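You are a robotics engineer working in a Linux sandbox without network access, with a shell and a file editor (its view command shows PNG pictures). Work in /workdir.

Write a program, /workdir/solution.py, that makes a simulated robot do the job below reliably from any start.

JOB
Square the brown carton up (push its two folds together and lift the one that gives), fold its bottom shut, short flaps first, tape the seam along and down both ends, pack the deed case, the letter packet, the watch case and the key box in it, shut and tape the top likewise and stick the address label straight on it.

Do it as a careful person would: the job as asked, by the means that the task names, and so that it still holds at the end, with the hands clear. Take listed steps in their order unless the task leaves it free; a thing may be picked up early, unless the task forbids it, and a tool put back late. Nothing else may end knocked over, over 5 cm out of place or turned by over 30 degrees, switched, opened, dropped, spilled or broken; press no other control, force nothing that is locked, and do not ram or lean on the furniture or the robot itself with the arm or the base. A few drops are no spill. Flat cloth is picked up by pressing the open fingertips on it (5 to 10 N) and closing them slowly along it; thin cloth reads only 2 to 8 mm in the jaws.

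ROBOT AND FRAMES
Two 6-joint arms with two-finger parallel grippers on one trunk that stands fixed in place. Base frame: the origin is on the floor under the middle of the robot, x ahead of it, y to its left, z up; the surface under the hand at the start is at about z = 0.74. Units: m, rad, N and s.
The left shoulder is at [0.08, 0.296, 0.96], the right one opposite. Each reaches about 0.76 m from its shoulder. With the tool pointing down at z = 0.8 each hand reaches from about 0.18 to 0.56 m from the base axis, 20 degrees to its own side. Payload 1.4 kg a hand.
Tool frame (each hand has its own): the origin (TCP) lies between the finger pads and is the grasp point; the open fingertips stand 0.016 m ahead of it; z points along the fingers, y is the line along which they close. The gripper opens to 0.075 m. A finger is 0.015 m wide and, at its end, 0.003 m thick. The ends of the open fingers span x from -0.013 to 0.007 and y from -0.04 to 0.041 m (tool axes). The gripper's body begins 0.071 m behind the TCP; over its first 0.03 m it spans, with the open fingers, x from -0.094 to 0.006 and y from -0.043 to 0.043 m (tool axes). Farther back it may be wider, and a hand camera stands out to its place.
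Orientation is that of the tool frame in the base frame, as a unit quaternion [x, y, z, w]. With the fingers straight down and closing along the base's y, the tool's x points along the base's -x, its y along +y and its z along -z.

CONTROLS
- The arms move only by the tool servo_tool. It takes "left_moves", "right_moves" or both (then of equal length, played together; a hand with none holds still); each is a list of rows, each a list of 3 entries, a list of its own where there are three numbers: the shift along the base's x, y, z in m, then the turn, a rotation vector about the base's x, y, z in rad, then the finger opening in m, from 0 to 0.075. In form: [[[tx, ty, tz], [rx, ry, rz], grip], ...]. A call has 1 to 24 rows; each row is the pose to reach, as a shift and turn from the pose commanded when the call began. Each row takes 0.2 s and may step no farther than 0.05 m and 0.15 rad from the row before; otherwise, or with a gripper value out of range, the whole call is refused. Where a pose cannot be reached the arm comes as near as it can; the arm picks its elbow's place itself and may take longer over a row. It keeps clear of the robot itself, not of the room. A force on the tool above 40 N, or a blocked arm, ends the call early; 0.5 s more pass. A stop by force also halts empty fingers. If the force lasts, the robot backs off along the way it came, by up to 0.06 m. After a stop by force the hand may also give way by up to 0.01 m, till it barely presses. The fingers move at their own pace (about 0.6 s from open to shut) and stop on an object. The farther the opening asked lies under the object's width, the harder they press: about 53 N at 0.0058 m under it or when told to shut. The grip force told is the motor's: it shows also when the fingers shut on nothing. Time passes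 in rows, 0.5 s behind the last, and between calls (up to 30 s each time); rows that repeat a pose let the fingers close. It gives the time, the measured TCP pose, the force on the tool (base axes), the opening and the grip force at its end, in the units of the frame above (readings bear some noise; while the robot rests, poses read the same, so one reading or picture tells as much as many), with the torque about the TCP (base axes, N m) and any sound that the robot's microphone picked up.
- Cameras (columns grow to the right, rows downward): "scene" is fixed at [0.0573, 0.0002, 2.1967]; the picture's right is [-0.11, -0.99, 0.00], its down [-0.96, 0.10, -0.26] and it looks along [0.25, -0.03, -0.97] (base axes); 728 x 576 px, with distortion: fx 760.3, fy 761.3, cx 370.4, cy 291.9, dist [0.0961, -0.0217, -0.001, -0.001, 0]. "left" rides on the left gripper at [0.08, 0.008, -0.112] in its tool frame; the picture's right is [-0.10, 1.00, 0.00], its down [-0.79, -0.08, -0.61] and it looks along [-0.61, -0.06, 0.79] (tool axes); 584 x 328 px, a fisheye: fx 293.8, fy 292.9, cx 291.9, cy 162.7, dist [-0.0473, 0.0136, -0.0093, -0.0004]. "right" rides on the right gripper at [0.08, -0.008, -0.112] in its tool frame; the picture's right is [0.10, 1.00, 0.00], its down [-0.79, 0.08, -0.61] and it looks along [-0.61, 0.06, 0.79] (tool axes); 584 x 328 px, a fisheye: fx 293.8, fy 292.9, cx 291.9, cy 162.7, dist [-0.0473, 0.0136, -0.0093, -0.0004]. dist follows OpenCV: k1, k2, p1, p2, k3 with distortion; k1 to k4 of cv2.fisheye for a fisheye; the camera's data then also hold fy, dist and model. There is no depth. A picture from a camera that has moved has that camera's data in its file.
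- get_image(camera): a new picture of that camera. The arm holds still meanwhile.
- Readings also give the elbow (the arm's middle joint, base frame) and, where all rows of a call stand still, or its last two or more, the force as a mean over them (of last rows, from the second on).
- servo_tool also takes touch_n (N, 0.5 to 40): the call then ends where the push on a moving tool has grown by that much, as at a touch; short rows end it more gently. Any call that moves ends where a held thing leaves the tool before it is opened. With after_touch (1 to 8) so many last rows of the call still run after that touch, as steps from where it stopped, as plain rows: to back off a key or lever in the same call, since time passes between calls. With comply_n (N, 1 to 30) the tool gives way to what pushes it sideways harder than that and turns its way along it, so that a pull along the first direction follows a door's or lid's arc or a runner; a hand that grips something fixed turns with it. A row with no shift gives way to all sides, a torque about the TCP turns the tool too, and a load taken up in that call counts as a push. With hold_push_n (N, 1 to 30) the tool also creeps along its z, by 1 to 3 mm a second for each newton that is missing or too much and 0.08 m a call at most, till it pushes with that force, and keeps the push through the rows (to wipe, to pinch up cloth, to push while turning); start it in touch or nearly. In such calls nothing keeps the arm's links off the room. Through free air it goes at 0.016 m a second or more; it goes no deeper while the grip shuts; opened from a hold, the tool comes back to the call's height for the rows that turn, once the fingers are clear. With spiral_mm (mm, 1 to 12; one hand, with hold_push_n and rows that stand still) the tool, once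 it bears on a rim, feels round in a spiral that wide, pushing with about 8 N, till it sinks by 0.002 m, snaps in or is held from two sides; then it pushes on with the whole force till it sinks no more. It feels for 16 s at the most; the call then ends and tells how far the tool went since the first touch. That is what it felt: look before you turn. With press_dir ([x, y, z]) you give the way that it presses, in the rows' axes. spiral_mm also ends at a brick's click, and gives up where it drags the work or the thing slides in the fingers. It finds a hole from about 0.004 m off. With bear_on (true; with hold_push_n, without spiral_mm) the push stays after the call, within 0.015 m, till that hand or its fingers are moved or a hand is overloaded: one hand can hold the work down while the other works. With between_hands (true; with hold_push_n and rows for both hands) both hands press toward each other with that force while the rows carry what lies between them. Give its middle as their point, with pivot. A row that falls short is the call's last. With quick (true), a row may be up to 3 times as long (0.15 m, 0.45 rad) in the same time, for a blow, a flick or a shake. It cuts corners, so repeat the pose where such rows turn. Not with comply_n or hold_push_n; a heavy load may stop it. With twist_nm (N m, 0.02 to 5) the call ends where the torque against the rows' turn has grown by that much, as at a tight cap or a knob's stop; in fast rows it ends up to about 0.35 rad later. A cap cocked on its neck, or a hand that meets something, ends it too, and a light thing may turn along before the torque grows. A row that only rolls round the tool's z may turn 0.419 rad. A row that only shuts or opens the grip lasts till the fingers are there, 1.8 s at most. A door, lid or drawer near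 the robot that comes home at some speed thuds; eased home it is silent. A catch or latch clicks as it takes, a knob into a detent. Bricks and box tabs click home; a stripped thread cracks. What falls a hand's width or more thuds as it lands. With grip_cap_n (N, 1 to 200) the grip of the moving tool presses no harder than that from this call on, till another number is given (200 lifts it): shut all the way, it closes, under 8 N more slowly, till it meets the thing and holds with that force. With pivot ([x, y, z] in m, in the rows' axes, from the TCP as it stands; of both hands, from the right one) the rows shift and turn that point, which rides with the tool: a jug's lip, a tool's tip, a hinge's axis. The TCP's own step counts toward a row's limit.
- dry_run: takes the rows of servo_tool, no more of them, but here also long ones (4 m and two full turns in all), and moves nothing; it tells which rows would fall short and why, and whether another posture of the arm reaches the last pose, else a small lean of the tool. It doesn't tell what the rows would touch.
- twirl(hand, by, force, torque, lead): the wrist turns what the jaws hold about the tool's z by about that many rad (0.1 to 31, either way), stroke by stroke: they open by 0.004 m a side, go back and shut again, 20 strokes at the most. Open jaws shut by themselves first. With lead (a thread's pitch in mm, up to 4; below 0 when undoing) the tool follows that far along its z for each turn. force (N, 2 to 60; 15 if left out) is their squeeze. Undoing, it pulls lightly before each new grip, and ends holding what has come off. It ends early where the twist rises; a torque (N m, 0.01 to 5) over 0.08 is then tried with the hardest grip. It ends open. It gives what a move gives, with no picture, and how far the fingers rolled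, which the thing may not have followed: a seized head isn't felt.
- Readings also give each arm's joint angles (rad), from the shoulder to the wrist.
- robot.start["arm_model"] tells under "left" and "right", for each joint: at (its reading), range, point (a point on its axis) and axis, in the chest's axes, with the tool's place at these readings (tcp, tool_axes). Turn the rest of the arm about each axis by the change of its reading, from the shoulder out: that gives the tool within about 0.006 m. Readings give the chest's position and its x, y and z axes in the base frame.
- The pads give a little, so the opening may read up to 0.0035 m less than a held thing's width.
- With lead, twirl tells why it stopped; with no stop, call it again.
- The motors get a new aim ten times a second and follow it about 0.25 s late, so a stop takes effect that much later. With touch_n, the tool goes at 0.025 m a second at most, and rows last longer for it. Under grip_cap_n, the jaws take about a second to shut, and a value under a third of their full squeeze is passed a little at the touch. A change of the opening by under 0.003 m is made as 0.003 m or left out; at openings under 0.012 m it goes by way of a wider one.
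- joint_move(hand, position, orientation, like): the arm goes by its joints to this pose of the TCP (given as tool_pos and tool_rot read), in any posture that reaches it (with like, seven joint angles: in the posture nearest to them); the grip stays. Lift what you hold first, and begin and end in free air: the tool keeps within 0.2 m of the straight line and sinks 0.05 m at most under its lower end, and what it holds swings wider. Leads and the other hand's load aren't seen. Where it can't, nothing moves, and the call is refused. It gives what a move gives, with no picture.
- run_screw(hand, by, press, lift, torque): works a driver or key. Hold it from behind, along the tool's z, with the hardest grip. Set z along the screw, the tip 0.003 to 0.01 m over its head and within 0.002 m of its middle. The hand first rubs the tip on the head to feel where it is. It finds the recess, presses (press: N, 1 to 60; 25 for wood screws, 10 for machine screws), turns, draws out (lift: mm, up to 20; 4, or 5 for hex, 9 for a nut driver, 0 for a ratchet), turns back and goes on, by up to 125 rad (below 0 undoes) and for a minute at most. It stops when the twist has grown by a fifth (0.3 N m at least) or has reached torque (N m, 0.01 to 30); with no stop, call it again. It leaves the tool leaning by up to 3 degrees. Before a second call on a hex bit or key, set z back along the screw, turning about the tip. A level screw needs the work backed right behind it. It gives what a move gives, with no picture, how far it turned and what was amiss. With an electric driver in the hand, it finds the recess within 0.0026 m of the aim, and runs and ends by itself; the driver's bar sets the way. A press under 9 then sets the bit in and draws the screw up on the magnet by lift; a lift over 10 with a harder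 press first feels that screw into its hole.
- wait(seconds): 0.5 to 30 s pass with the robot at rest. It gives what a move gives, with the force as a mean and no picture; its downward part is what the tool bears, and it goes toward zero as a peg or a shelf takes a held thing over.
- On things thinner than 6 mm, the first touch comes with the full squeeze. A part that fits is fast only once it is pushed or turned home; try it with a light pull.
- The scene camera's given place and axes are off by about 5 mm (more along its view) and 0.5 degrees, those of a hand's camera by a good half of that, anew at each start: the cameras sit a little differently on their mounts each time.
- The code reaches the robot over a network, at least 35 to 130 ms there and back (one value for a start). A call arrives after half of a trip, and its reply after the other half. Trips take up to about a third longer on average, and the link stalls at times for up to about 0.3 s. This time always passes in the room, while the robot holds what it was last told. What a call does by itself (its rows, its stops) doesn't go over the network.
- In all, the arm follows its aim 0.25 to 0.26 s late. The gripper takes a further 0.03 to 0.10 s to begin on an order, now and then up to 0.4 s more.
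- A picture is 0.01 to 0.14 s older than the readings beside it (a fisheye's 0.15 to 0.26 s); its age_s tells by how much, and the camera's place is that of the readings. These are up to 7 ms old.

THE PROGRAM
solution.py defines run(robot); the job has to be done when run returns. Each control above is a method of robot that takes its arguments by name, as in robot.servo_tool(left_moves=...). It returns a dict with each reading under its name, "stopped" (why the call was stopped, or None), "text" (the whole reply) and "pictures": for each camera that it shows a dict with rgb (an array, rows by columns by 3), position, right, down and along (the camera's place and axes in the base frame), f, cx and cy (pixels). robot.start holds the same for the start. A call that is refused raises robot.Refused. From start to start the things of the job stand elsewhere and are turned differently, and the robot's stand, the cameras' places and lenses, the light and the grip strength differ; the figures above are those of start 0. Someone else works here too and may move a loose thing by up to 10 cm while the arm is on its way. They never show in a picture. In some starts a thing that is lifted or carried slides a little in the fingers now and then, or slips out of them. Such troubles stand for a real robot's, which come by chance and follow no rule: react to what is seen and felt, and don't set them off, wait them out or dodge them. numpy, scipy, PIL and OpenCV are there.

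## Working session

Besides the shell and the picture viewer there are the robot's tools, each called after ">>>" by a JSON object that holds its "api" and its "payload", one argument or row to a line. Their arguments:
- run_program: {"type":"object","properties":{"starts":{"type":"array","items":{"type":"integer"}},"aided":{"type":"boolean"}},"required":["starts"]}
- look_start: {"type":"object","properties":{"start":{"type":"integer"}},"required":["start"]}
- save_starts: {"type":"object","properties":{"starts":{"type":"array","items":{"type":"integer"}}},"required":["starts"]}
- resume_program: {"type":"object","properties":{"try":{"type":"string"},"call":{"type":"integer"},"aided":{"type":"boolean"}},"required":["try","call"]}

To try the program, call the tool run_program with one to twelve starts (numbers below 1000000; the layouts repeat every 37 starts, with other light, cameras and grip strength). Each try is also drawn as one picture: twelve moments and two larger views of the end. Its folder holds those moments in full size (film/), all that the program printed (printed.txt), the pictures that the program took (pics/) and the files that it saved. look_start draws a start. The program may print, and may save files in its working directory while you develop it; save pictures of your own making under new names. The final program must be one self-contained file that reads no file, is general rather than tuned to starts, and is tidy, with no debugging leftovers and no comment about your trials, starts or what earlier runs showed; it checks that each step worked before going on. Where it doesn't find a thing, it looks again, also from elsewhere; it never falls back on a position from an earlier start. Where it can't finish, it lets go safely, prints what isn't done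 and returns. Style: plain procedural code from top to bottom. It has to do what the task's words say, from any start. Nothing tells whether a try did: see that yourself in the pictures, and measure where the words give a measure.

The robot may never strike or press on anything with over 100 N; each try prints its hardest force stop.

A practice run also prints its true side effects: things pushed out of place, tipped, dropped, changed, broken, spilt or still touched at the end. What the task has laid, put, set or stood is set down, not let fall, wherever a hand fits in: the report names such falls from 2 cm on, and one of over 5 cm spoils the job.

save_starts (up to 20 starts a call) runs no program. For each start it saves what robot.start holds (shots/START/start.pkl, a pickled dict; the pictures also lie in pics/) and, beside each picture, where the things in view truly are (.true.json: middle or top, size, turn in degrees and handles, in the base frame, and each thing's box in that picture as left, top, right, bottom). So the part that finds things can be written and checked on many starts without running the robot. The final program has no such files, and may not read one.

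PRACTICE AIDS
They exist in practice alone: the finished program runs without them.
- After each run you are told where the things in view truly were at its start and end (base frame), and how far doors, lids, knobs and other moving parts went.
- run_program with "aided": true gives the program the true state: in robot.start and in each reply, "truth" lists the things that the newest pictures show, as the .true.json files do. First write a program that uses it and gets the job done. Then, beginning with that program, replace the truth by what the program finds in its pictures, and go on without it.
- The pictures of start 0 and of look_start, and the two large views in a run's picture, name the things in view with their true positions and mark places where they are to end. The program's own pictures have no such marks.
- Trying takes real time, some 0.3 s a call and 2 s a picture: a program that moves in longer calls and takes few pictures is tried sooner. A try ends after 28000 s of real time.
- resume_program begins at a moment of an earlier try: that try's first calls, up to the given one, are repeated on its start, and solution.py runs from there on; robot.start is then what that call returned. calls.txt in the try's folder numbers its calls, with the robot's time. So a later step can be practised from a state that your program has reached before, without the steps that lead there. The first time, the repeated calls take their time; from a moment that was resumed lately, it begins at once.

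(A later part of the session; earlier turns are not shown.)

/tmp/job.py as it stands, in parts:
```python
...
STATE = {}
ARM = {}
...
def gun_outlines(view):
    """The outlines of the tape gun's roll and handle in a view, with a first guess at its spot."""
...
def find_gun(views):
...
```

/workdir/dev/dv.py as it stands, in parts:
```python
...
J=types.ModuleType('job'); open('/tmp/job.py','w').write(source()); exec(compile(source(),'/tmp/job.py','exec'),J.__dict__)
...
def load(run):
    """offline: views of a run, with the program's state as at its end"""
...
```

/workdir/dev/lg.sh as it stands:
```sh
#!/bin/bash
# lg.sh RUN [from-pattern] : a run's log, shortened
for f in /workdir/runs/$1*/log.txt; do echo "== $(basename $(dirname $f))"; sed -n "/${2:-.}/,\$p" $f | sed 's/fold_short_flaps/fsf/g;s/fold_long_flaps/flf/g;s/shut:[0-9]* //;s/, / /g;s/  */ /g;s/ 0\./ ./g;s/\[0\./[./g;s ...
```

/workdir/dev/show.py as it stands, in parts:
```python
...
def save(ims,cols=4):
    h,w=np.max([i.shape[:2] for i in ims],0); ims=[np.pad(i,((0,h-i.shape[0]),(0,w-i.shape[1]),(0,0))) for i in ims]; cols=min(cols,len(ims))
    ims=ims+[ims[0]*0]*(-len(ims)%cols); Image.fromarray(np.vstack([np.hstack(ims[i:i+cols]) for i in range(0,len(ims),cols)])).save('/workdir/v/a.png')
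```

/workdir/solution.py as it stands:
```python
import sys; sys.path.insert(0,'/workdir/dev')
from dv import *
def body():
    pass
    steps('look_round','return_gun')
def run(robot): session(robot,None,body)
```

>>> {"api": "run_program", "payload": {
  "starts": [39,52,54,63,40,66],
  "aided": true
}}

```text
start 39: the program ran to its end; ended at 126 s after 83 calls; force stops 0; side effects: none; picture: runs/103_start39/film.png
truly, at the start (base frame, m): deed case middle [0.571, -0.465, 0.758], turned -89.0 degrees; brown carton inside top [0.425, 0.057, 0.823], turned -104.0 degrees; letter packet middle [0.454, 0.282, 0.752], turned -26.0 degrees; watch case middle [0.384, 0.458, 0.756], turned -155.0 degrees; key box middle [0.695, 0.185, 0.753], turned -110.0 degrees; address label middle [0.596, 0.388, 0.815], turned -121.0 degrees; brown carton back bottom flap middle [0.339, -0.086, 0.751], turned to 0.0 degrees (shut 90.0, open 0.0); brown carton left bottom flap middle [0.393, 0.107, 0.748], turned to 0.0 degrees (shut 90.0, open 0.0); brown carton right bottom flap middle [0.333, -0.126, 0.745], turned to -0.0 degrees (shut 90.0, open 0.0); brown carton front bottom flap middle [0.379, 0.069, 0.742], turned to 0.0 degrees (shut 90.0, open 0.0); brown carton back wall middle [0.428, -0.109, 0.751], turned to 178.0 degrees (shut 90.0, open 0.0); brown carton left wall middle [0.478, 0.085, 0.748], turned to 2.0 degrees (shut 90.0, open 0.0); brown carton right wall middle [0.418, -0.148, 0.745], turned to 2.0 degrees (shut 90.0, open 0.0); brown carton back top flap middle [0.516, -0.132, 0.751], turned to 0.0 degrees (shut 90.0, open 0.0); brown carton left top flap middle [0.563, 0.063, 0.748], turned to 0.0 degrees (shut 90.0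, open 0.0); brown carton right top flap middle [0.502, -0.17, 0.745], turned to -0.0 degrees (shut 90.0, open 0.0)
truly, at the end (base frame, m): deed case middle [0.571, -0.465, 0.758], turned -89.0 degrees; brown carton inside top [0.425, 0.057, 0.823], turned -104.0 degrees; letter packet middle [0.454, 0.282, 0.752], turned -26.0 degrees; watch case middle [0.384, 0.458, 0.756], turned -155.0 degrees; key box middle [0.705, 0.179, 0.753], turned -121.0 degrees; address label middle [0.596, 0.388, 0.815], turned -121.0 degrees; brown carton left top flap middle [0.563, 0.063, 0.748], turned to 0.0 degrees (shut 90.0, open 0.0); brown carton front top flap middle [0.556, 0.023, 0.742], turned to 0.0 degrees (shut 90.0, open 0.0); brown carton left wall middle [0.478, 0.085, 0.748], turned to 2.0 degrees (shut 90.0, open 0.0); brown carton left bottom flap middle [0.393, 0.107, 0.748], turned to 0.0 degrees (shut 90.0, open 0.0); leaflet middle [0.866, 0.03, 0.873], turned -88.0 degrees; brown carton front bottom flap middle [0.379, 0.069, 0.742], turned to 0.0 degrees (shut 90.0, open 0.0); label feeder middle [0.618, 0.374, 0.777], turned -121.0 degrees; brown carton back top flap middle [0.516, -0.132, 0.751], turned to 0.0 degrees (shut 90.0, open 0.0); brown carton back wall middle [0.428, -0.109, 0.751], turned to 178.0 degrees (shut 90.0, open 0.0); brown carton right top flap middle [0.502, -0.17, 0.745], turned to -0.0 degrees (shut 90.0, open 0.0)
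truly, parts that move: brown carton back bottom flap turns from 90 (shut) to 0 (open) degrees: 0 at the start, 0 to 0 on the way, 0 at the end; brown carton left bottom flap turns from 90 (shut) to 0 (open) degrees: 0 at the start, 0 to 0 on the way, 0 at the end; brown carton right bottom flap turns from 90 (shut) to 0 (open) degrees: -0 at the start, -0 to -0 on the way, -0 at the end; brown carton front bottom flap turns from 90 (shut) to 0 (open) degrees: 0 at the start, 0 to 0 on the way, 0 at the end; brown carton back wall turns from 90 (shut) to 0 (open) degrees: 178 at the start, 178 to 178 on the way, 178 at the end; brown carton left wall turns from 90 (shut) to 0 (open) degrees: 2 at the start, 2 to 2 on the way, 2 at the end; brown carton right wall turns from 90 (shut) to 0 (open) degrees: 2 at the start, 2 to 2 on the way, 2 at the end; brown carton back top flap turns from 90 (shut) to 0 (open) degrees: 0 at the start, 0 to 0 on the way, 0 at the end
FAILED t125 RuntimeError('plate or ik') body:5 steps:243 make_room:1915 put_aside:1727 take_good:1619 move:281 play:36

start 52: the program ran to its end; ended at 1225 s after 643 calls; force stops 0; side effects: none; picture: runs/103_start52/film.png
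truly, at the start (base frame, m): deed case middle [0.462, -0.43, 0.758], turned -162.0 degrees; brown carton inside top [0.48, 0.141, 0.823], turned -90.0 degrees; letter packet middle [0.409, 0.414, 0.752], turned -40.0 degrees; watch case middle [0.744, 0.252, 0.756], turned -52.0 degrees; key box middle [0.563, 0.326, 0.753], turned -179.0 degrees; address label middle [0.604, 0.449, 0.815], turned -82.0 degrees; brown carton back bottom flap middle [0.434, -0.019, 0.751], turned to 0.0 degrees (shut 90.0, open 0.0); brown carton right bottom flap middle [0.438, -0.059, 0.745], turned to -0.0 degrees (shut 90.0, open 0.0); brown carton front bottom flap middle [0.433, 0.141, 0.742], turned to 0.0 degrees (shut 90.0, open 0.0); brown carton back wall middle [0.525, -0.019, 0.751], turned to 178.0 degrees (shut 90.0, open 0.0); brown carton left bottom flap middle [0.437, 0.181, 0.748], turned to 0.0 degrees (shut 90.0, open 0.0); red tape gun middle [0.531, -0.212, 0.769], turned 16.0 degrees; brown carton left wall middle [0.525, 0.181, 0.748], turned to 2.0 degrees (shut 90.0, open 0.0); brown carton back top flap middle [0.616, -0.019, 0.751], turned to 0.0 degrees (shut 90.0, open 0.0); brown carton front top flap middle [0.616, 0.141, 0.742], turned to 0.0 degrees (shut 90.0, open 0.0)
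truly, at the end (base frame, m): brown carton middle [0.509, 0.014, 0.792], turned -93.0 degrees; address label middle [0.462, 0.018, 0.845], turned 178.0 degrees
truly, parts that move: brown carton back bottom flap turns from 90 (shut) to 0 (open) degrees: 0 at the start, -2.6 to 90.3 on the way, 90 at the end; brown carton right bottom flap turns from 90 (shut) to 0 (open) degrees: -0 at the start, -0 to 172 on the way, 89.7 at the end; brown carton front bottom flap turns from 90 (shut) to 0 (open) degrees: 0 at the start, -0.5 to 90.3 on the way, 90 at the end; brown carton back wall turns from 90 (shut) to 0 (open) degrees: 178 at the start, 87 to 178 on the way, 91.3 at the end; brown carton left bottom flap turns from 90 (shut) to 0 (open) degrees: 0 at the start, -0.5 to 97.2 on the way, 89.7 at the end; brown carton left wall turns from 90 (shut) to 0 (open) degrees: 2 at the start, 2 to 93 on the way, 88.7 at the end; brown carton back top flap turns from 90 (shut) to 0 (open) degrees: 0 at the start, -0.9 to 90.3 on the way, 90.2 at the end; brown carton front top flap turns from 90 (shut) to 0 (open) degrees: 0 at the start, -0.2 to 90.3 on the way, 90.2 at the end
  !! t462 tape_once the tape does not lie as it should tape_once:1541
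  !! t539 tape_once the tape does not lie as it should tape_once:1541
# END t1225

start 54: the program ran to its end; ended at 512 s after 291 calls; force stops 1, the hardest at 40 N; side effects: none; picture: runs/103_start54/film.png
truly, at the start (base frame, m): brown carton middle [0.345, 0.022, 0.742], turned -93.0 degrees; deed case middle [0.442, -0.556, 0.758], turned -26.0 degrees; brown carton inside top [0.301, 0.025, 0.823], turned -93.0 degrees; letter packet middle [0.287, 0.225, 0.752], turned -148.0 degrees; watch case middle [0.488, 0.397, 0.756], turned -105.0 degrees; key box middle [0.276, 0.371, 0.753], turned 29.0 degrees; address label middle [0.475, 0.203, 0.815], turned -64.0 degrees; brown carton front bottom flap middle [0.254, 0.027, 0.742], turned to 0.0 degrees (shut 90.0, open 0.0); brown carton back bottom flap middle [0.246, -0.132, 0.751], turned to 0.0 degrees (shut 90.0, open 0.0); brown carton left bottom flap middle [0.26, 0.067, 0.748], turned to 0.0 degrees (shut 90.0, open 0.0); brown carton back wall middle [0.337, -0.137, 0.751], turned to 178.0 degrees (shut 90.0, open 0.0); brown carton left wall middle [0.347, 0.063, 0.748], turned to 2.0 degrees (shut 90.0, open 0.0); brown carton front top flap middle [0.436, 0.018, 0.742], turned to 0.0 degrees (shut 90.0, open 0.0); brown carton back top flap middle [0.428, -0.142, 0.751], turned to 0.0 degrees (shut 90.0, open 0.0); brown carton left top flap middle [0.435, 0.058, 0.748], turned to 0.0 degrees (shut 90.0, open 0.0); label feeder middle [0.498, 0.214, 0.777], turned -64.0 degrees
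truly, at the end (base frame, m): brown carton middle [0.461, -0.031, 0.871], turned 92.0 degrees; deed case middle [0.442, -0.556, 0.758], turned -26.0 degrees; brown carton inside top [0.379, -0.033, 0.916], turned 92.0 degrees; letter packet middle [0.312, 0.27, 0.752], turned -148.0 degrees; watch case middle [0.488, 0.397, 0.756], turned -105.0 degrees; key box middle [0.276, 0.371, 0.753], turned 29.0 degrees; address label middle [0.475, 0.203, 0.815], turned -64.0 degrees; brown carton left wall middle [0.383, -0.152, 0.871], turned to 88.0 degrees (shut 90.0, open 0.0); brown carton left bottom flap middle [0.383, -0.112, 0.918], turned to 90.0 degrees (shut 90.0, open 0.0); brown carton left top flap middle [0.383, -0.153, 0.784], turned to -0.9 degrees (shut 90.0, open 0.0); brown carton front bottom flap middle [0.42, -0.032, 0.922], turned to 90.3 degrees (shut 90.0, open 0.0); brown carton back bottom flap middle [0.338, -0.029, 0.922], turned to 90.3 degrees (shut 90.0, open 0.0); brown carton back wall middle [0.297, -0.03, 0.871], turned to 92.0 degrees (shut 90.0, open 0.0); brown carton back top flap middle [0.297, -0.03, 0.78], turned to 0.2 degrees (shut 90.0, open 0.0); brown carton front top flap middle [0.461, -0.031, 0.78], turned to 0.6 degrees (shut 90.0, open 0.0); brown carton right bottom flap middle [0.375, 0.051, 0.912], turned to 99.4 degrees (shut 90.0, open 0.0)
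truly, parts that move: brown carton front bottom flap turns from 90 (shut) to 0 (open) degrees: 0 at the start, -0.5 to 90.3 on the way, 90.3 at the end; brown carton back bottom flap turns from 90 (shut) to 0 (open) degrees: 0 at the start, -3 to 90.3 on the way, 90.3 at the end; brown carton left bottom flap turns from 90 (shut) to 0 (open) degrees: 0 at the start, -0.2 to 100.5 on the way, 90 at the end; brown carton back wall turns from 90 (shut) to 0 (open) degrees: 178 at the start, 87.7 to 178 on the way, 92 at the end; brown carton left wall turns from 90 (shut) to 0 (open) degrees: 2 at the start, 2 to 92.3 on the way, 88 at the end; brown carton front top flap turns from 90 (shut) to 0 (open) degrees: 0 at the start, -0.8 to 2.5 on the way, 0.6 at the end; brown carton back top flap turns from 90 (shut) to 0 (open) degrees: 0 at the start, -0.1 to 1.5 on the way, 0.2 at the end; brown carton left top flap turns from 90 (shut) to 0 (open) degrees: 0 at the start, -0.9 to 0 on the way, -0.9 at the end
  !! t106 move_gun stopped in row 7 (right hand): the force on the tool passed its limit at 40 N (the readings are from after the stop); the commanded pose is n
FAILED t511 RuntimeError('plate or ik') body:5 steps:243 turn_over:1202 tip_once:1195 carry_carton:1143 travel:381 play:36

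start 63: the program ran to its end; ended at 466 s after 267 calls; force stops 1, the hardest at 40 N; side effects: none; picture: runs/103_start63/film.png
truly, at the start (base frame, m): brown carton middle [0.422, 0.031, 0.742], turned -93.0 degrees; deed case middle [0.414, -0.559, 0.758], turned 124.0 degrees; brown carton inside top [0.378, 0.034, 0.823], turned -93.0 degrees; letter packet middle [0.23, 0.196, 0.752], turned 82.0 degrees; watch case middle [0.288, 0.43, 0.756], turned 153.0 degrees; key box middle [0.38, 0.237, 0.753], turned -42.0 degrees; address label middle [0.523, 0.262, 0.815], turned -64.0 degrees; brown carton left bottom flap middle [0.337, 0.076, 0.748], turned to 0.0 degrees (shut 90.0, open 0.0); brown carton back bottom flap middle [0.322, -0.124, 0.751], turned to 0.0 degrees (shut 90.0, open 0.0); brown carton left wall middle [0.424, 0.071, 0.748], turned to 2.0 degrees (shut 90.0, open 0.0); brown carton front bottom flap middle [0.331, 0.036, 0.742], turned to 0.0 degrees (shut 90.0, open 0.0); brown carton right bottom flap middle [0.324, -0.164, 0.745], turned to -0.0 degrees (shut 90.0, open 0.0); label feeder middle [0.547, 0.274, 0.777], turned -64.0 degrees; brown carton back wall middle [0.413, -0.128, 0.751], turned to 178.0 degrees (shut 90.0, open 0.0); brown carton right wall middle [0.411, -0.169, 0.745], turned to 2.0 degrees (shut 90.0, open 0.0); brown carton left top flap middle [0.512, 0.067, 0.748], turned to 0.0 degrees (shut 90.0, open 0.0)
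truly, at the end (base frame, m): brown carton middle [0.32, -0.043, 0.871], turned -91.0 degrees; deed case middle [0.417, -0.557, 0.758], turned 126.0 degrees; brown carton inside top [0.402, -0.045, 0.916], turned -91.0 degrees; letter packet middle [0.23, 0.196, 0.752], turned 82.0 degrees; watch case middle [0.288, 0.43, 0.756], turned 153.0 degrees; key box middle [0.38, 0.237, 0.753], turned -42.0 degrees; address label middle [0.523, 0.262, 0.815], turned -64.0 degrees; brown carton right wall middle [0.399, -0.168, 0.871], turned to 89.2 degrees (shut 90.0, open 0.0); brown carton right bottom flap middle [0.401, -0.128, 0.912], turned to 98.2 degrees (shut 90.0, open 0.0); brown carton right top flap middle [0.399, -0.168, 0.784], turned to 0.3 degrees (shut 90.0, open 0.0); brown carton back bottom flap middle [0.443, -0.049, 0.922], turned to 90.3 degrees (shut 90.0, open 0.0); brown carton front bottom flap middle [0.361, -0.044, 0.922], turned to 90.3 degrees (shut 90.0, open 0.0); brown carton back wall middle [0.484, -0.05, 0.871], turned to 90.8 degrees (shut 90.0, open 0.0); brown carton front top flap middle [0.321, -0.043, 0.78], turned to 1.2 degrees (shut 90.0, open 0.0); brown carton back top flap middle [0.484, -0.05, 0.78], turned to 0.2 degrees (shut 90.0, open 0.0); brown carton left bottom flap middle [0.404, 0.035, 0.918], turned to 90.0 degrees (shut 90.0, open 0.0)
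truly, parts that move: brown carton left bottom flap turns from 90 (shut) to 0 (open) degrees: 0 at the start, 0 to 95.9 on the way, 90 at the end; brown carton back bottom flap turns from 90 (shut) to 0 (open) degrees: 0 at the start, -3.1 to 90.3 on the way, 90.3 at the end; brown carton left wall turns from 90 (shut) to 0 (open) degrees: 2 at the start, 2 to 92.9 on the way, 89.2 at the end; brown carton front bottom flap turns from 90 (shut) to 0 (open) degrees: 0 at the start, -0.6 to 90.3 on the way, 90.3 at the end; brown carton right bottom flap turns from 90 (shut) to 0 (open) degrees: -0 at the start, -0.3 to 171.3 on the way, 98.2 at the end; brown carton back wall turns from 90 (shut) to 0 (open) degrees: 178 at the start, 87.1 to 178 on the way, 90.8 at the end; brown carton right wall turns from 90 (shut) to 0 (open) degrees: 2 at the start, 2 to 92.9 on the way, 89.2 at the end; brown carton left top flap turns from 90 (shut) to 0 (open) degrees: 0 at the start, -1 to 0 on the way, -0.9 at the end
  !! t96 move_gun stopped in row 7 (right hand): the force on the tool passed its limit at 40 N (the readings are from after the stop); the commanded pose is no
  !! t345 tape_once the tape does not lie as it should tape_once:1541
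  !! t372 tape_once the gun is gone tape_once:1533 take_gun:1417 expect:905
  !! t390 tape_once the gun is gone tape_once:1533 take_gun:1417 expect:905
  !! t466 tape_once the tape does not lie as it should tape_once:1541
FAILED t466 Trouble('the tape does not lie as it should') body:5 steps:243 tape_seam:1547 tape_once:1541

start 40: the program ran to its end; ended at 374 s after 217 calls; force stops 0; side effects: cp carton back bottom is still touched; cp carton front bottom is still touched; picture: runs/103_start40/film.png
truly, at the start (base frame, m): deed case middle [0.533, -0.534, 0.758], turned 45.0 degrees; brown carton inside top [0.43, 0.04, 0.823], turned -90.0 degrees; letter packet middle [0.381, 0.304, 0.752], turned -106.0 degrees; watch case middle [0.468, 0.435, 0.756], turned 67.0 degrees; key box middle [0.654, 0.092, 0.753], turned -161.0 degrees; address label middle [0.59, 0.28, 0.815], turned -90.0 degrees; brown carton back bottom flap middle [0.384, -0.12, 0.751], turned to 0.0 degrees (shut 90.0, open 0.0); brown carton left bottom flap middle [0.388, 0.08, 0.748], turned to 0.0 degrees (shut 90.0, open 0.0); brown carton back wall middle [0.475, -0.12, 0.751], turned to 178.0 degrees (shut 90.0, open 0.0); brown carton front bottom flap middle [0.384, 0.04, 0.742], turned to 0.0 degrees (shut 90.0, open 0.0); brown carton left wall middle [0.475, 0.08, 0.748], turned to 2.0 degrees (shut 90.0, open 0.0); brown carton left top flap middle [0.562, 0.08, 0.748], turned to 0.0 degrees (shut 90.0, open 0.0); brown carton back top flap middle [0.566, -0.12, 0.751], turned to 0.0 degrees (shut 90.0, open 0.0); label feeder middle [0.616, 0.28, 0.777], turned -90.0 degrees; brown carton front top flap middle [0.566, 0.04, 0.742], turned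 to 0.0 degrees (shut 90.0, open 0.0); red tape gun middle [0.504, -0.348, 0.769], turned 5.0 degrees
truly, at the end (base frame, m): brown carton middle [0.343, 0.003, 0.871], turned -93.0 degrees; deed case middle [0.533, -0.534, 0.758], turned 45.0 degrees; brown carton inside top [0.424, -0.002, 0.916], turned -93.0 degrees; letter packet middle [0.381, 0.304, 0.752], turned -106.0 degrees; watch case middle [0.468, 0.435, 0.756], turned 67.0 degrees; key box middle [0.535, 0.519, 0.753], turned -161.0 degrees; address label middle [0.59, 0.28, 0.815], turned -90.0 degrees; brown carton left bottom flap middle [0.428, 0.078, 0.918], turned to 90.0 degrees (shut 90.0, open 0.0); brown carton left wall middle [0.431, 0.118, 0.871], turned to 88.5 degrees (shut 90.0, open 0.0); brown carton front bottom flap middle [0.383, 0.001, 0.922], turned to 90.3 degrees (shut 90.0, open 0.0); brown carton back bottom flap middle [0.465, -0.008, 0.922], turned to 90.3 degrees (shut 90.0, open 0.0); red tape gun middle [0.322, -0.638, 0.769], turned 21.0 degrees; brown carton left top flap middle [0.431, 0.119, 0.784], turned to -0.9 degrees (shut 90.0, open 0.0); brown carton back wall middle [0.506, -0.01, 0.871], turned to 91.5 degrees (shut 90.0, open 0.0); brown carton right bottom flap middle [0.42, -0.085, 0.912], turned to 99.3 degrees (shut 90.0, open 0.0); brown carton front top flap middle [0.342, 0.003, 0.78], turned to -0.6 degrees (shut 90.0, open 0.0)
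truly, parts that move: brown carton back bottom flap turns from 90 (shut) to 0 (open) degrees: 0 at the start, -2.9 to 90.3 on the way, 90.3 at the end; brown carton left bottom flap turns from 90 (shut) to 0 (open) degrees: 0 at the start, 0 to 101.5 on the way, 90 at the end; brown carton back wall turns from 90 (shut) to 0 (open) degrees: 178 at the start, 86.8 to 178 on the way, 91.5 at the end; brown carton front bottom flap turns from 90 (shut) to 0 (open) degrees: 0 at the start, -0.7 to 90.3 on the way, 90.3 at the end; brown carton left wall turns from 90 (shut) to 0 (open) degrees: 2 at the start, 2 to 93.2 on the way, 88.5 at the end; brown carton left top flap turns from 90 (shut) to 0 (open) degrees: 0 at the start, -1 to 0 on the way, -0.9 at the end; brown carton back top flap turns from 90 (shut) to 0 (open) degrees: 0 at the start, 0 to 2.5 on the way, 2.3 at the end; brown carton front top flap turns from 90 (shut) to 0 (open) degrees: 0 at the start, -0.6 to 2.4 on the way, -0.6 at the end
  !! t311 tape_once the gun is gone tape_once:1533 take_gun:1417 expect:905
  !! t331 tape_once the gun is gone tape_once:1533 take_gun:1417 expect:905
  !! t352 tape_once the gun is gone tape_once:1533 take_gun:1417 expect:905
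  !! t373 tape_once the gun is gone tape_once:1533 take_gun:1417 expect:905
FAILED t373 Trouble('the gun is gone') body:5 steps:243 tape_seam:1547 tape_once:1533 take_gun:1417 expect:905

start 66: the program ran to its end; ended at 391 s after 240 calls; force stops 1, the hardest at 53 N; side effects: cp carton back bottom is still touched; cp carton front bottom is still touched; cp gun is still touched; picture: runs/103_start66/film.png
truly, at the start (base frame, m): brown carton middle [0.449, 0.051, 0.742], turned -99.0 degrees; deed case middle [0.414, -0.56, 0.758], turned -30.0 degrees; brown carton inside top [0.405, 0.057, 0.823], turned -99.0 degrees; letter packet middle [0.244, 0.286, 0.752], turned -177.0 degrees; watch case middle [0.307, 0.44, 0.756], turned -130.0 degrees; key box middle [0.439, 0.398, 0.753], turned 62.0 degrees; address label middle [0.49, 0.28, 0.815], turned -90.0 degrees; red tape gun middle [0.404, -0.348, 0.769], turned 5.0 degrees; brown carton right wall middle [0.419, -0.147, 0.745], turned to 2.0 degrees (shut 90.0, open 0.0); brown carton right top flap middle [0.506, -0.16, 0.745], turned to -0.0 degrees (shut 90.0, open 0.0); brown carton right bottom flap middle [0.333, -0.134, 0.745], turned to -0.0 degrees (shut 90.0, open 0.0); brown carton back wall middle [0.425, -0.107, 0.751], turned to 178.0 degrees (shut 90.0, open 0.0); brown carton back top flap middle [0.515, -0.121, 0.751], turned to 0.0 degrees (shut 90.0, open 0.0); brown carton back bottom flap middle [0.335, -0.094, 0.751], turned to 0.0 degrees (shut 90.0, open 0.0); label feeder middle [0.516, 0.28, 0.777], turned -90.0 degrees
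truly, at the end (base frame, m): brown carton middle [0.345, 0.098, 0.871], turned -88.0 degrees; deed case middle [0.449, -0.591, 0.758], turned -29.0 degrees; brown carton inside top [0.427, 0.1, 0.916], turned -88.0 degrees; letter packet middle [0.244, 0.286, 0.752], turned -177.0 degrees; watch case middle [0.307, 0.44, 0.756], turned -130.0 degrees; key box middle [0.439, 0.398, 0.753], turned 62.0 degrees; address label middle [0.49, 0.28, 0.815], turned -90.0 degrees; brown carton front bottom flap middle [0.382, 0.099, 0.94], turned to 64.5 degrees (shut 90.0, open 0.0); brown carton back bottom flap middle [0.469, 0.095, 0.931], turned to 78.0 degrees (shut 90.0, open 0.0); red tape gun middle [0.355, -0.254, 0.767], turned 117.0 degrees; brown carton left bottom flap middle [0.423, 0.178, 0.919], turned to 89.1 degrees (shut 90.0, open 0.0); brown carton right bottom flap middle [0.431, 0.015, 0.912], turned to 99.4 degrees (shut 90.0, open 0.0); brown carton back wall middle [0.509, 0.096, 0.871], turned to 92.4 degrees (shut 90.0, open 0.0); brown carton left wall middle [0.424, 0.219, 0.871], turned to 87.6 degrees (shut 90.0, open 0.0); brown carton right wall middle [0.43, -0.025, 0.871], turned to 87.6 degrees (shut 90.0, open 0.0); brown carton front top flap middle [0.345, 0.098, 0.78], turned to 0.1 degrees (shut 90.0, open 0.0)
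truly, parts that move: brown carton right wall turns from 90 (shut) to 0 (open) degrees: 2 at the start, 2 to 92.3 on the way, 87.6 at the end; brown carton right top flap turns from 90 (shut) to 0 (open) degrees: -0 at the start, -0 to 0.1 on the way, 0.1 at the end; brown carton right bottom flap turns from 90 (shut) to 0 (open) degrees: -0 at the start, -0.5 to 172 on the way, 99.4 at the end; brown carton back wall turns from 90 (shut) to 0 (open) degrees: 178 at the start, 87.7 to 178 on the way, 92.4 at the end; brown carton back top flap turns from 90 (shut) to 0 (open) degrees: 0 at the start, 0 to 1.6 on the way, 1.6 at the end; brown carton back bottom flap turns from 90 (shut) to 0 (open) degrees: 0 at the start, -2.7 to 90.3 on the way, 78 at the end; brown carton left bottom flap turns from 90 (shut) to 0 (open) degrees: 0 at the start, 0 to 98.1 on the way, 89.1 at the end; brown carton front bottom flap turns from 90 (shut) to 0 (open) degrees: 0 at the start, -0.5 to 90.3 on the way, 64.5 at the end
  !! t110 move_gun a thing has slipped out of the right hand move_gun:1509 take_gun:1426 send:238
  !! t295 tape_once a thing has slipped out of the right hand tape_once:1533 take_gun:1426 send:238
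  !! t330 tape_once no tape came off the roll tape_once:1537 lay_strip:1485
  !! t378 tape_once a thing has slipped out of the right hand tape_once:1537 lay_strip:1482 send:238
  !! t391 tape_once stopped in row 9 (right hand): the force on the tool passed its limit at 53 N (the readings are from after the stop); the commanded pose is
FAILED t391 Trouble('stopped in row 9 (right hand): the force on the tool passed its limit at 53 N (the readings are from after the stop); the commanded pose is
```

```bash
cd /workdir && for s in 66 40; do dev/lg.sh 103_start$s '# make_room' 170 | grep -v 'carton t\|flap \|lying\|felt' | sed 's/array//g;s/np.float64//g'; done; for s in 54 63; do dev/lg.sh 103_start$s '# make_room' 200 | sed -n '1,/# square_up/p'| sed 's/array//g;s/np.float64//g'; done
```

```text
== 103_start66
# make_room t81
 find deed case scene [ .409 -.563 -.502] .90 err (([-5. -3.]) 1)
 take deed case r [ .409 -.563 -.502] [. .2 . . . ] room .019 
 find deed case right [ .404 -.569 -.516] 1.00 err (([-10. -9.]) 0)
 aside deed case [ .409 -.563 -.502] [ .44 -.6 -.502]
 find gun scene [ .404 -.348 .105] .94 err (([-. -.]) 1)
 find gun right [ .395 -.356 .074] .79 err (([-9. -8.]) -1)
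 STOP t110 row 5 (right hand): the held thing left the tool move_gun:1509 take_gun:1426 send:227 l [ . 1. -.] F[-.4 -.5 -.6]<-[.6 -.2 -.9] r* [ 2. . 88.] F[.1 -.8 -.8]<-[
 !! t110 move_gun a thing has slipped out of the right hand move_gun:1509 take_gun:1426 send:238
 find gun scene None err False
 find gun scene [ .416 -.347 .047] .93 err (([ 1. -1.]) 2)
 find gun right [ .406 -.355 .01 ] .82 err (([-9. -9.]) 0)
 find gun scene [ .265 -.491 .413] 1.00 err (([-. 1.]) 1)
# square_up t139
# bottom t211
# tape1 t279
 find gun scene [ .263 -.491 .425] 1.00 err None
 find gun right None err False
 find gun scene [ .264 -.491 .413] 1.00 err (([-1. 1.]) 1)
 STOP t295 row 5 (right hand): the held thing left the tool ape_once:1533 take_gun:1426 send:227 l [ 7. -28. 39.] F[.2 .8 5.4]<-[.2 -.6 16.3] r* [ 6. 4. 91.] F[-.2 -.4 .3
 !! t295 tape_once a thing has slipped out of the right hand tape_once:1533 take_gun:1426 send:238
 find gun scene [ .261 -.504 .437] 1.00 err (([-1. 1.]) 1)
 find gun right None err False
 find gun scene [ .262 -.504 .445] 1.00 err (([. 1.]) 2)
 grip (([ .167 -.029 -. ]) (0.9698681732580038) 1593)
 !! t330 tape_once no tape came off the roll tape_once:1537 lay_strip:1485
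 find gun scene None err False
 find gun scene None err False
 find gun right [ .266 -.503 .469] .96 err (([-9. -1.]) 1)
 find gun right None err False
 find gun scene [ .274 -.501 .471] 1.00 err (([-1. 1.]) 1)
 grip (([ .18 -.029 . ]) (0.9675810473815462) 1604)
 STOP t378 row 7 (right hand): the held thing left the tool pe_once:1537 lay_strip:1482 send:227 l* [ 5. -30. 46.] F[.7 -.3 4.3]<-[-.4 -.6 5.2] r* [-2. 5. 20.] F[.7 -.2 .
 NOTE t378 heard: thud
 !! t378 tape_once a thing has slipped out of the right hand tape_once:1537 lay_strip:1482 send:238
 find gun scene [ .354 -.267 1.7 ] .56 err None
 find gun right [ .346 -.27 1.626] .64 err (([-9. -1.]) -25)
 STOP t391 row 9 (right hand): 53 N ape_once:1533 take_gun:1419 send:227 l [-1. -3. 4.] F[-.6 .8 2.8]<-[.0 .4 4.0] r* [ -7. -65. -89.] F[-.4 .2 1.3]<-[-.3 .1 -.2]
 !! t391 tape_once stopped in row 9 (right hand): the force on the tool passed its limit at 53 N (the readings are from after the stop); the commanded pose is now the me 
FAILED t391 Trouble('stopped in row 9 (right hand): the force on the tool passed its limit at 53 N (the readings are from after the stop); the commanded pose is now the m
end C [.345 .098 .871] yaw -88.0 tilt 90 | I [.427 .1 .916] | babo 78 | frbo 64 | lebo 89 | lewa 88 | ribo 99 | riwa 88
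== 103_start40
# make_room t84
 find key box scene [.644 .093 .338] .96 err (([-10. 1.]) 0)
 take key box l [.644 .093 .338] [ . .45 . . -.25] room .015 
 find key box left [.645 .1 .319] .64 err (([-9. 8.]) -1)
 aside key box [.644 .093 .34 ] [.515 .525 .338]
 find gun scene [ .5 -.342 .12 ] .97 err None
 find gun right [ .498 -.353 .083] .82 err (([-6. -5.]) 0)
 find gun scene None err False
 find gun scene None err False
 find gun right [ .31 -.636 .422] .96 err (([-12. 2.]) 3)
# square_up t147
# bottom t222
# tape1 t292
 find gun scene None err False
 find gun scene None err False
 find gun right [ .31 -.636 .424] .99 err (([-12. 2.]) 3)
 find gun right None err False
 find gun scene None err False
 !! t311 tape_once the gun is gone tape_once:1533 take_gun:1417 expect:905
 find gun scene None err False
 find gun scene None err False
 find gun right [ .312 -.636 .404] .83 err (([-10. 2.]) 2)
 find gun right None err False
 find gun scene None err False
 !! t331 tape_once the gun is gone tape_once:1533 take_gun:1417 expect:905
 find gun scene None err False
 find gun scene None err False
 find gun right [ .312 -.636 .402] .85 err (([-10. 2.]) 2)
 find gun right None err False
 find gun scene None err False
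 !! t352 tape_once the gun is gone tape_once:1533 take_gun:1417 expect:905
 find gun scene None err False
 find gun scene None err False
 find gun right [ .312 -.636 .404] .83 err (([-10. 2.]) 2)
 find gun right None err False
 find gun scene None err False
 !! t373 tape_once the gun is gone tape_once:1533 take_gun:1417 expect:905
FAILED t373 Trouble('the gun is gone') body:5 steps:243 tape_seam:1547 tape_once:1533 take_gun:1417 expect:905
end C [.343 .003 .871] yaw -93.0 tilt 90 | I [.424 -.002 .916] | babo 90 | frbo 90 | lebo 90 | lewa 88 | ribo 99
== 103_start54
# make_room t78
 find letter packet scene [.291 .226 .552] .89 err (([4. 1.]) 0)
 take letter packet l [.291 .226 .552] [. . . .2 . ] room .017 
 find letter packet left [.292 .229 .554] .64 err (([5. 4.]) 0)
 aside letter packet [.291 .226 .553] [.315 .275 .552]
 find gun scene [ .451 -.378 -.135] .92 err None
 find gun right [ .45 -.387 -.168] .79 err (([ 8. -6.]) -1)
 STOP t106 row 7 (right hand): 40 N move_gun:1509 take_gun:1419 send:227 l [ 1. . -1.] F[.6 -.5 -.1]<-[-.3 -.4 -.1] r* [ -2. -6. -105.] F[-1.0 .1 -.1]<-[-1.7 .2 -.7]
 !! t106 move_gun stopped in row 7 (right hand): the force on the tool passed its limit at 40 N (the readings are from after the stop); the commanded pose is now the me move_gun:1509 take_gun:1419 sen
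 find gun scene [ .451 -.378 -.138] .95 err (([9. 3.]) 1)
 find gun right [ .451 -.384 -.154] .75 err (([ 9. -3.]) 0)
 find gun scene None err False
 find gun scene None err False
 find gun right [ .259 -.654 .55 ] .99 err (([11. -2.]) 1)
# square_up t140
== 103_start63
# make_room t85
 find gun scene [ .412 -.319 .4 ] .82 err (([ 8. 10.]) 2)
 find gun right [ .417 -.323 .408] .76 err (([13. 6.]) 2)
 STOP t96 row 7 (right hand): 40 N move_gun:1509 take_gun:1419 send:227 l [-2. -. -.] F[.4 .7 .0]<-[-1.2 -.2 -.6] r* [ 1. -3. -102.] F[-1.5 -.3 .0]<-[-.9 -.5 1.3]
 !! t96 move_gun stopped in row 7 (right hand): the force on the tool passed its limit at 40 N (the readings are from after the stop); the commanded pose is now the me move_gun:1509 take_gun:1419 send
 find gun scene [ .408 -.321 .404] .96 err (([4. 8.]) 2)
 find gun right None err False
 find gun scene [ .41 -.32 .4 ] 1.00 err (([6. 9.]) 2)
 find gun scene None err False
 find gun scene None err False
 find gun right [ .257 -.63 .558] .97 err (([15. 8.]) 4)
# square_up t127
```

```bash
cd /workdir && cat > /tmp/t.py <<'E'
import sys; sys.path.insert(0,'/workdir/dev')
from dv import *
import dv, cv2
from PIL import Image
ims=[]
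for run,ts in (('103_start40',[311]),('103_start66',[290,388]),('103_start63',[372]),('103_start52',[]),('102',[766])):
    V,_=load(run)
    for t in ts:
        v=min((v for v in V if v['camera']=='right'),key=lambda v:abs(v['t']-t)); im=v['rgb'].copy(); ims.append(im)
        print(run,v['t'],J.gun_outlines(v) is not None,J.find_gun([v]),J.STATE['fit'])
V,_=load('103_start66'); v=[v for v in V if v['camera']=='scene'][-2]; im=v['rgb']; print(v['t']); ims.append(cv2.resize(im[200:528,144:728],(584,328)))
Image.fromarray(np.vstack([np.hstack(ims[i:i+2]) for i in range(0,6,2)])).save('v/a.png')
E
python /tmp/t.py
```

```text
103_start40 311.0 True False 0.8295964125560538
103_start66 289.1 True False 0.6386554621848739
103_start66 388.8 True True 0.6386554621848739
103_start63 371.8 True False (np.float64(0.9929824561403509), array([0.001, 0.001, 0.009, 0.2  ]), [285])
102 768.3 True True 1.0
381.0
```

View /workdir/v/a.png

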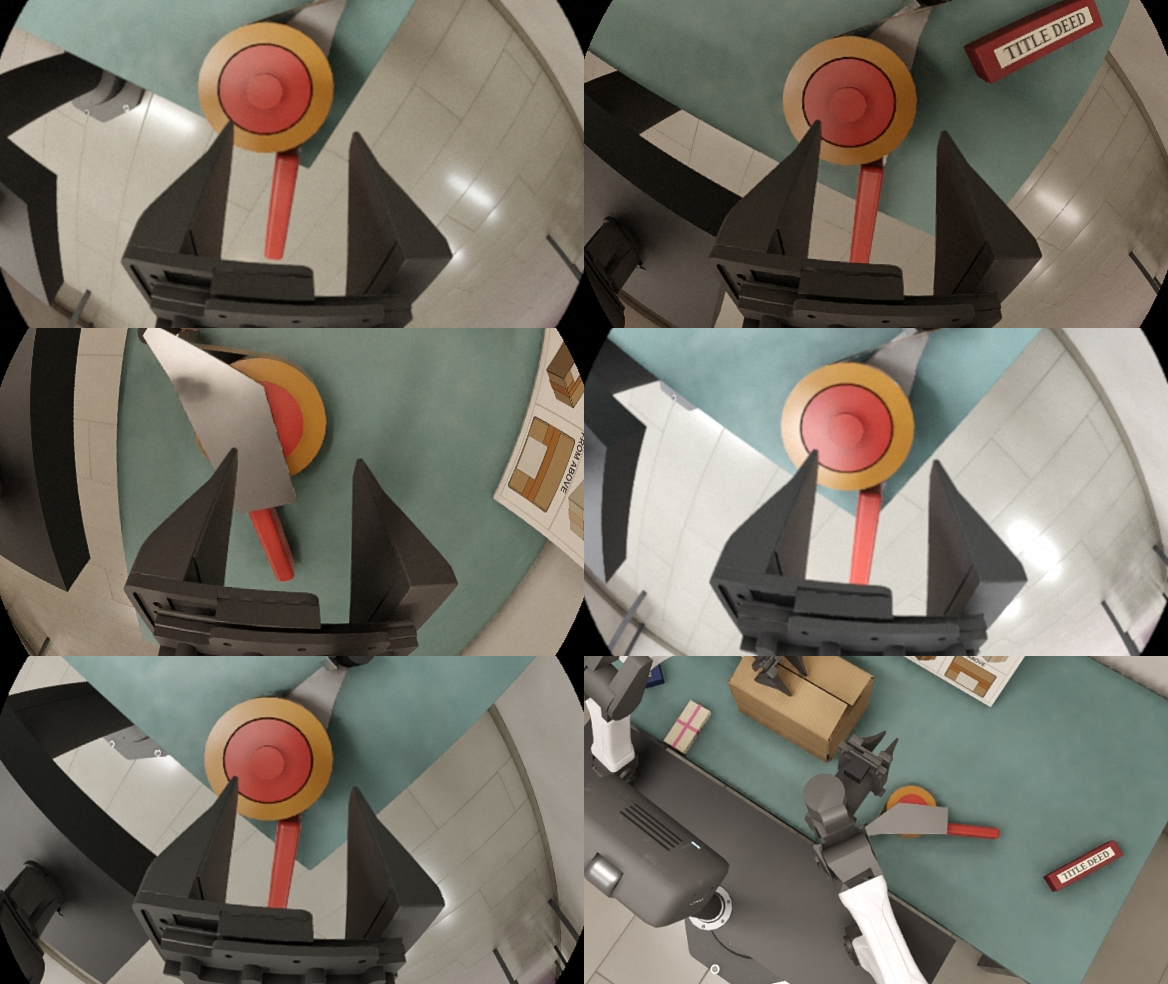

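```bash
cd /workdir && for s in 52 63; do dev/lg.sh 103_start$s '# tape1' 150 | sed -n '1,/# turn_over/p' | grep 'share\|grip\|NOTE\|!!\|WARN' | sed 's/array//g;s/np.float64//g'; done; cat > /tmp/t.py <<'E'
import sys; sys.path.insert(0,'/workdir/dev')
from dv import *
import dv, cv2
from PIL import Image
ims=[]
for run,ts in (('103_start52',[462,539]),('103_start63',[345,466])):
    V,_=load(run); print(J.STATE['scene mount']*1000)
    for t in ts:
        v=min((v for v in V if v['camera']=='right'),key=lambda v:abs(v['t']-t)); ims.append(v['rgb'][:250,92:492])
for r in ('103_start40','103_start66','103_start54','103_start39','102'): load(r); print(J.STATE['scene mount']*1000,J.ARM[L]['felt'],J.ARM[R]['felt'])
Image.fromarray(np.vstack([np.hstack(ims[i:i+2]) for i in range(0,4,2)])).save('v/a.png')
E
python /tmp/t.py
```

```text
 grip (([ .202 -.031 -.001]) (0.9671504965622613) 1309)
 NOTE t320 heard: snap
 share right tape 1.00
 share scene tape 1.00
 grip (([ .172 -.034 . ]) (0.9498861047835991) 1317)
 NOTE t423 heard: snap rip
 NOTE t441 heard: snap
 share right tape .00
 !! t462 tape_once the tape does not lie as it should tape_once:1541
 grip (([ .137 -.033 -.001]) (0.9631236442516269) 1383)
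 NOTE t522 heard: snap
 share right tape .00
 !! t539 tape_once the tape does not lie as it should tape_once:1541
 grip (([ .16 -.036 -. ]) (0.9494339622641509) 1325)
 NOTE t597 heard: snap
 share right tape 1.00
 share scene tape 1.00
 grip (([ .112 -.036 . ]) (0.9519158527422991) 1331)
 NOTE t321 heard: snap
 share right tape .00
 !! t345 tape_once the tape does not lie as it should tape_once:1541
 !! t372 tape_once the gun is gone tape_once:1533 take_gun:1417 expect:905
 !! t390 tape_once the gun is gone tape_once:1533 take_gun:1417 expect:905
 grip (([ .122 -.035 .001]) (0.9455370650529501) 1322)
 NOTE t446 heard: snap
 share right tape .00
 !! t466 tape_once the tape does not lie as it should tape_once:1541
[-0.628  2.42  -7.732  4.97   7.178  8.054]
[  6.132  -1.095  -1.744 -11.357  -9.866   1.098]
[-1.749  1.566 -1.711  3.441  8.793  6.567] -0.0015432946169174292 3.8398263661370766e-05
[-2.322  1.785 -3.059  3.989 11.806  4.143] -0.0016250239668462122 -0.00015361134341551098
[ 0.942  0.992 -4.503  3.928  0.59  -0.028] -0.0020799225928589907 0.0003630132878185196
[-0.528 -1.013  0.751  2.592 -1.554 -1.123] 0.0 0.0
[ 3.444 -1.75  -3.92  -1.336 -4.014 -3.881] -0.0013942845075874347 -0.0022407901093426334
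```

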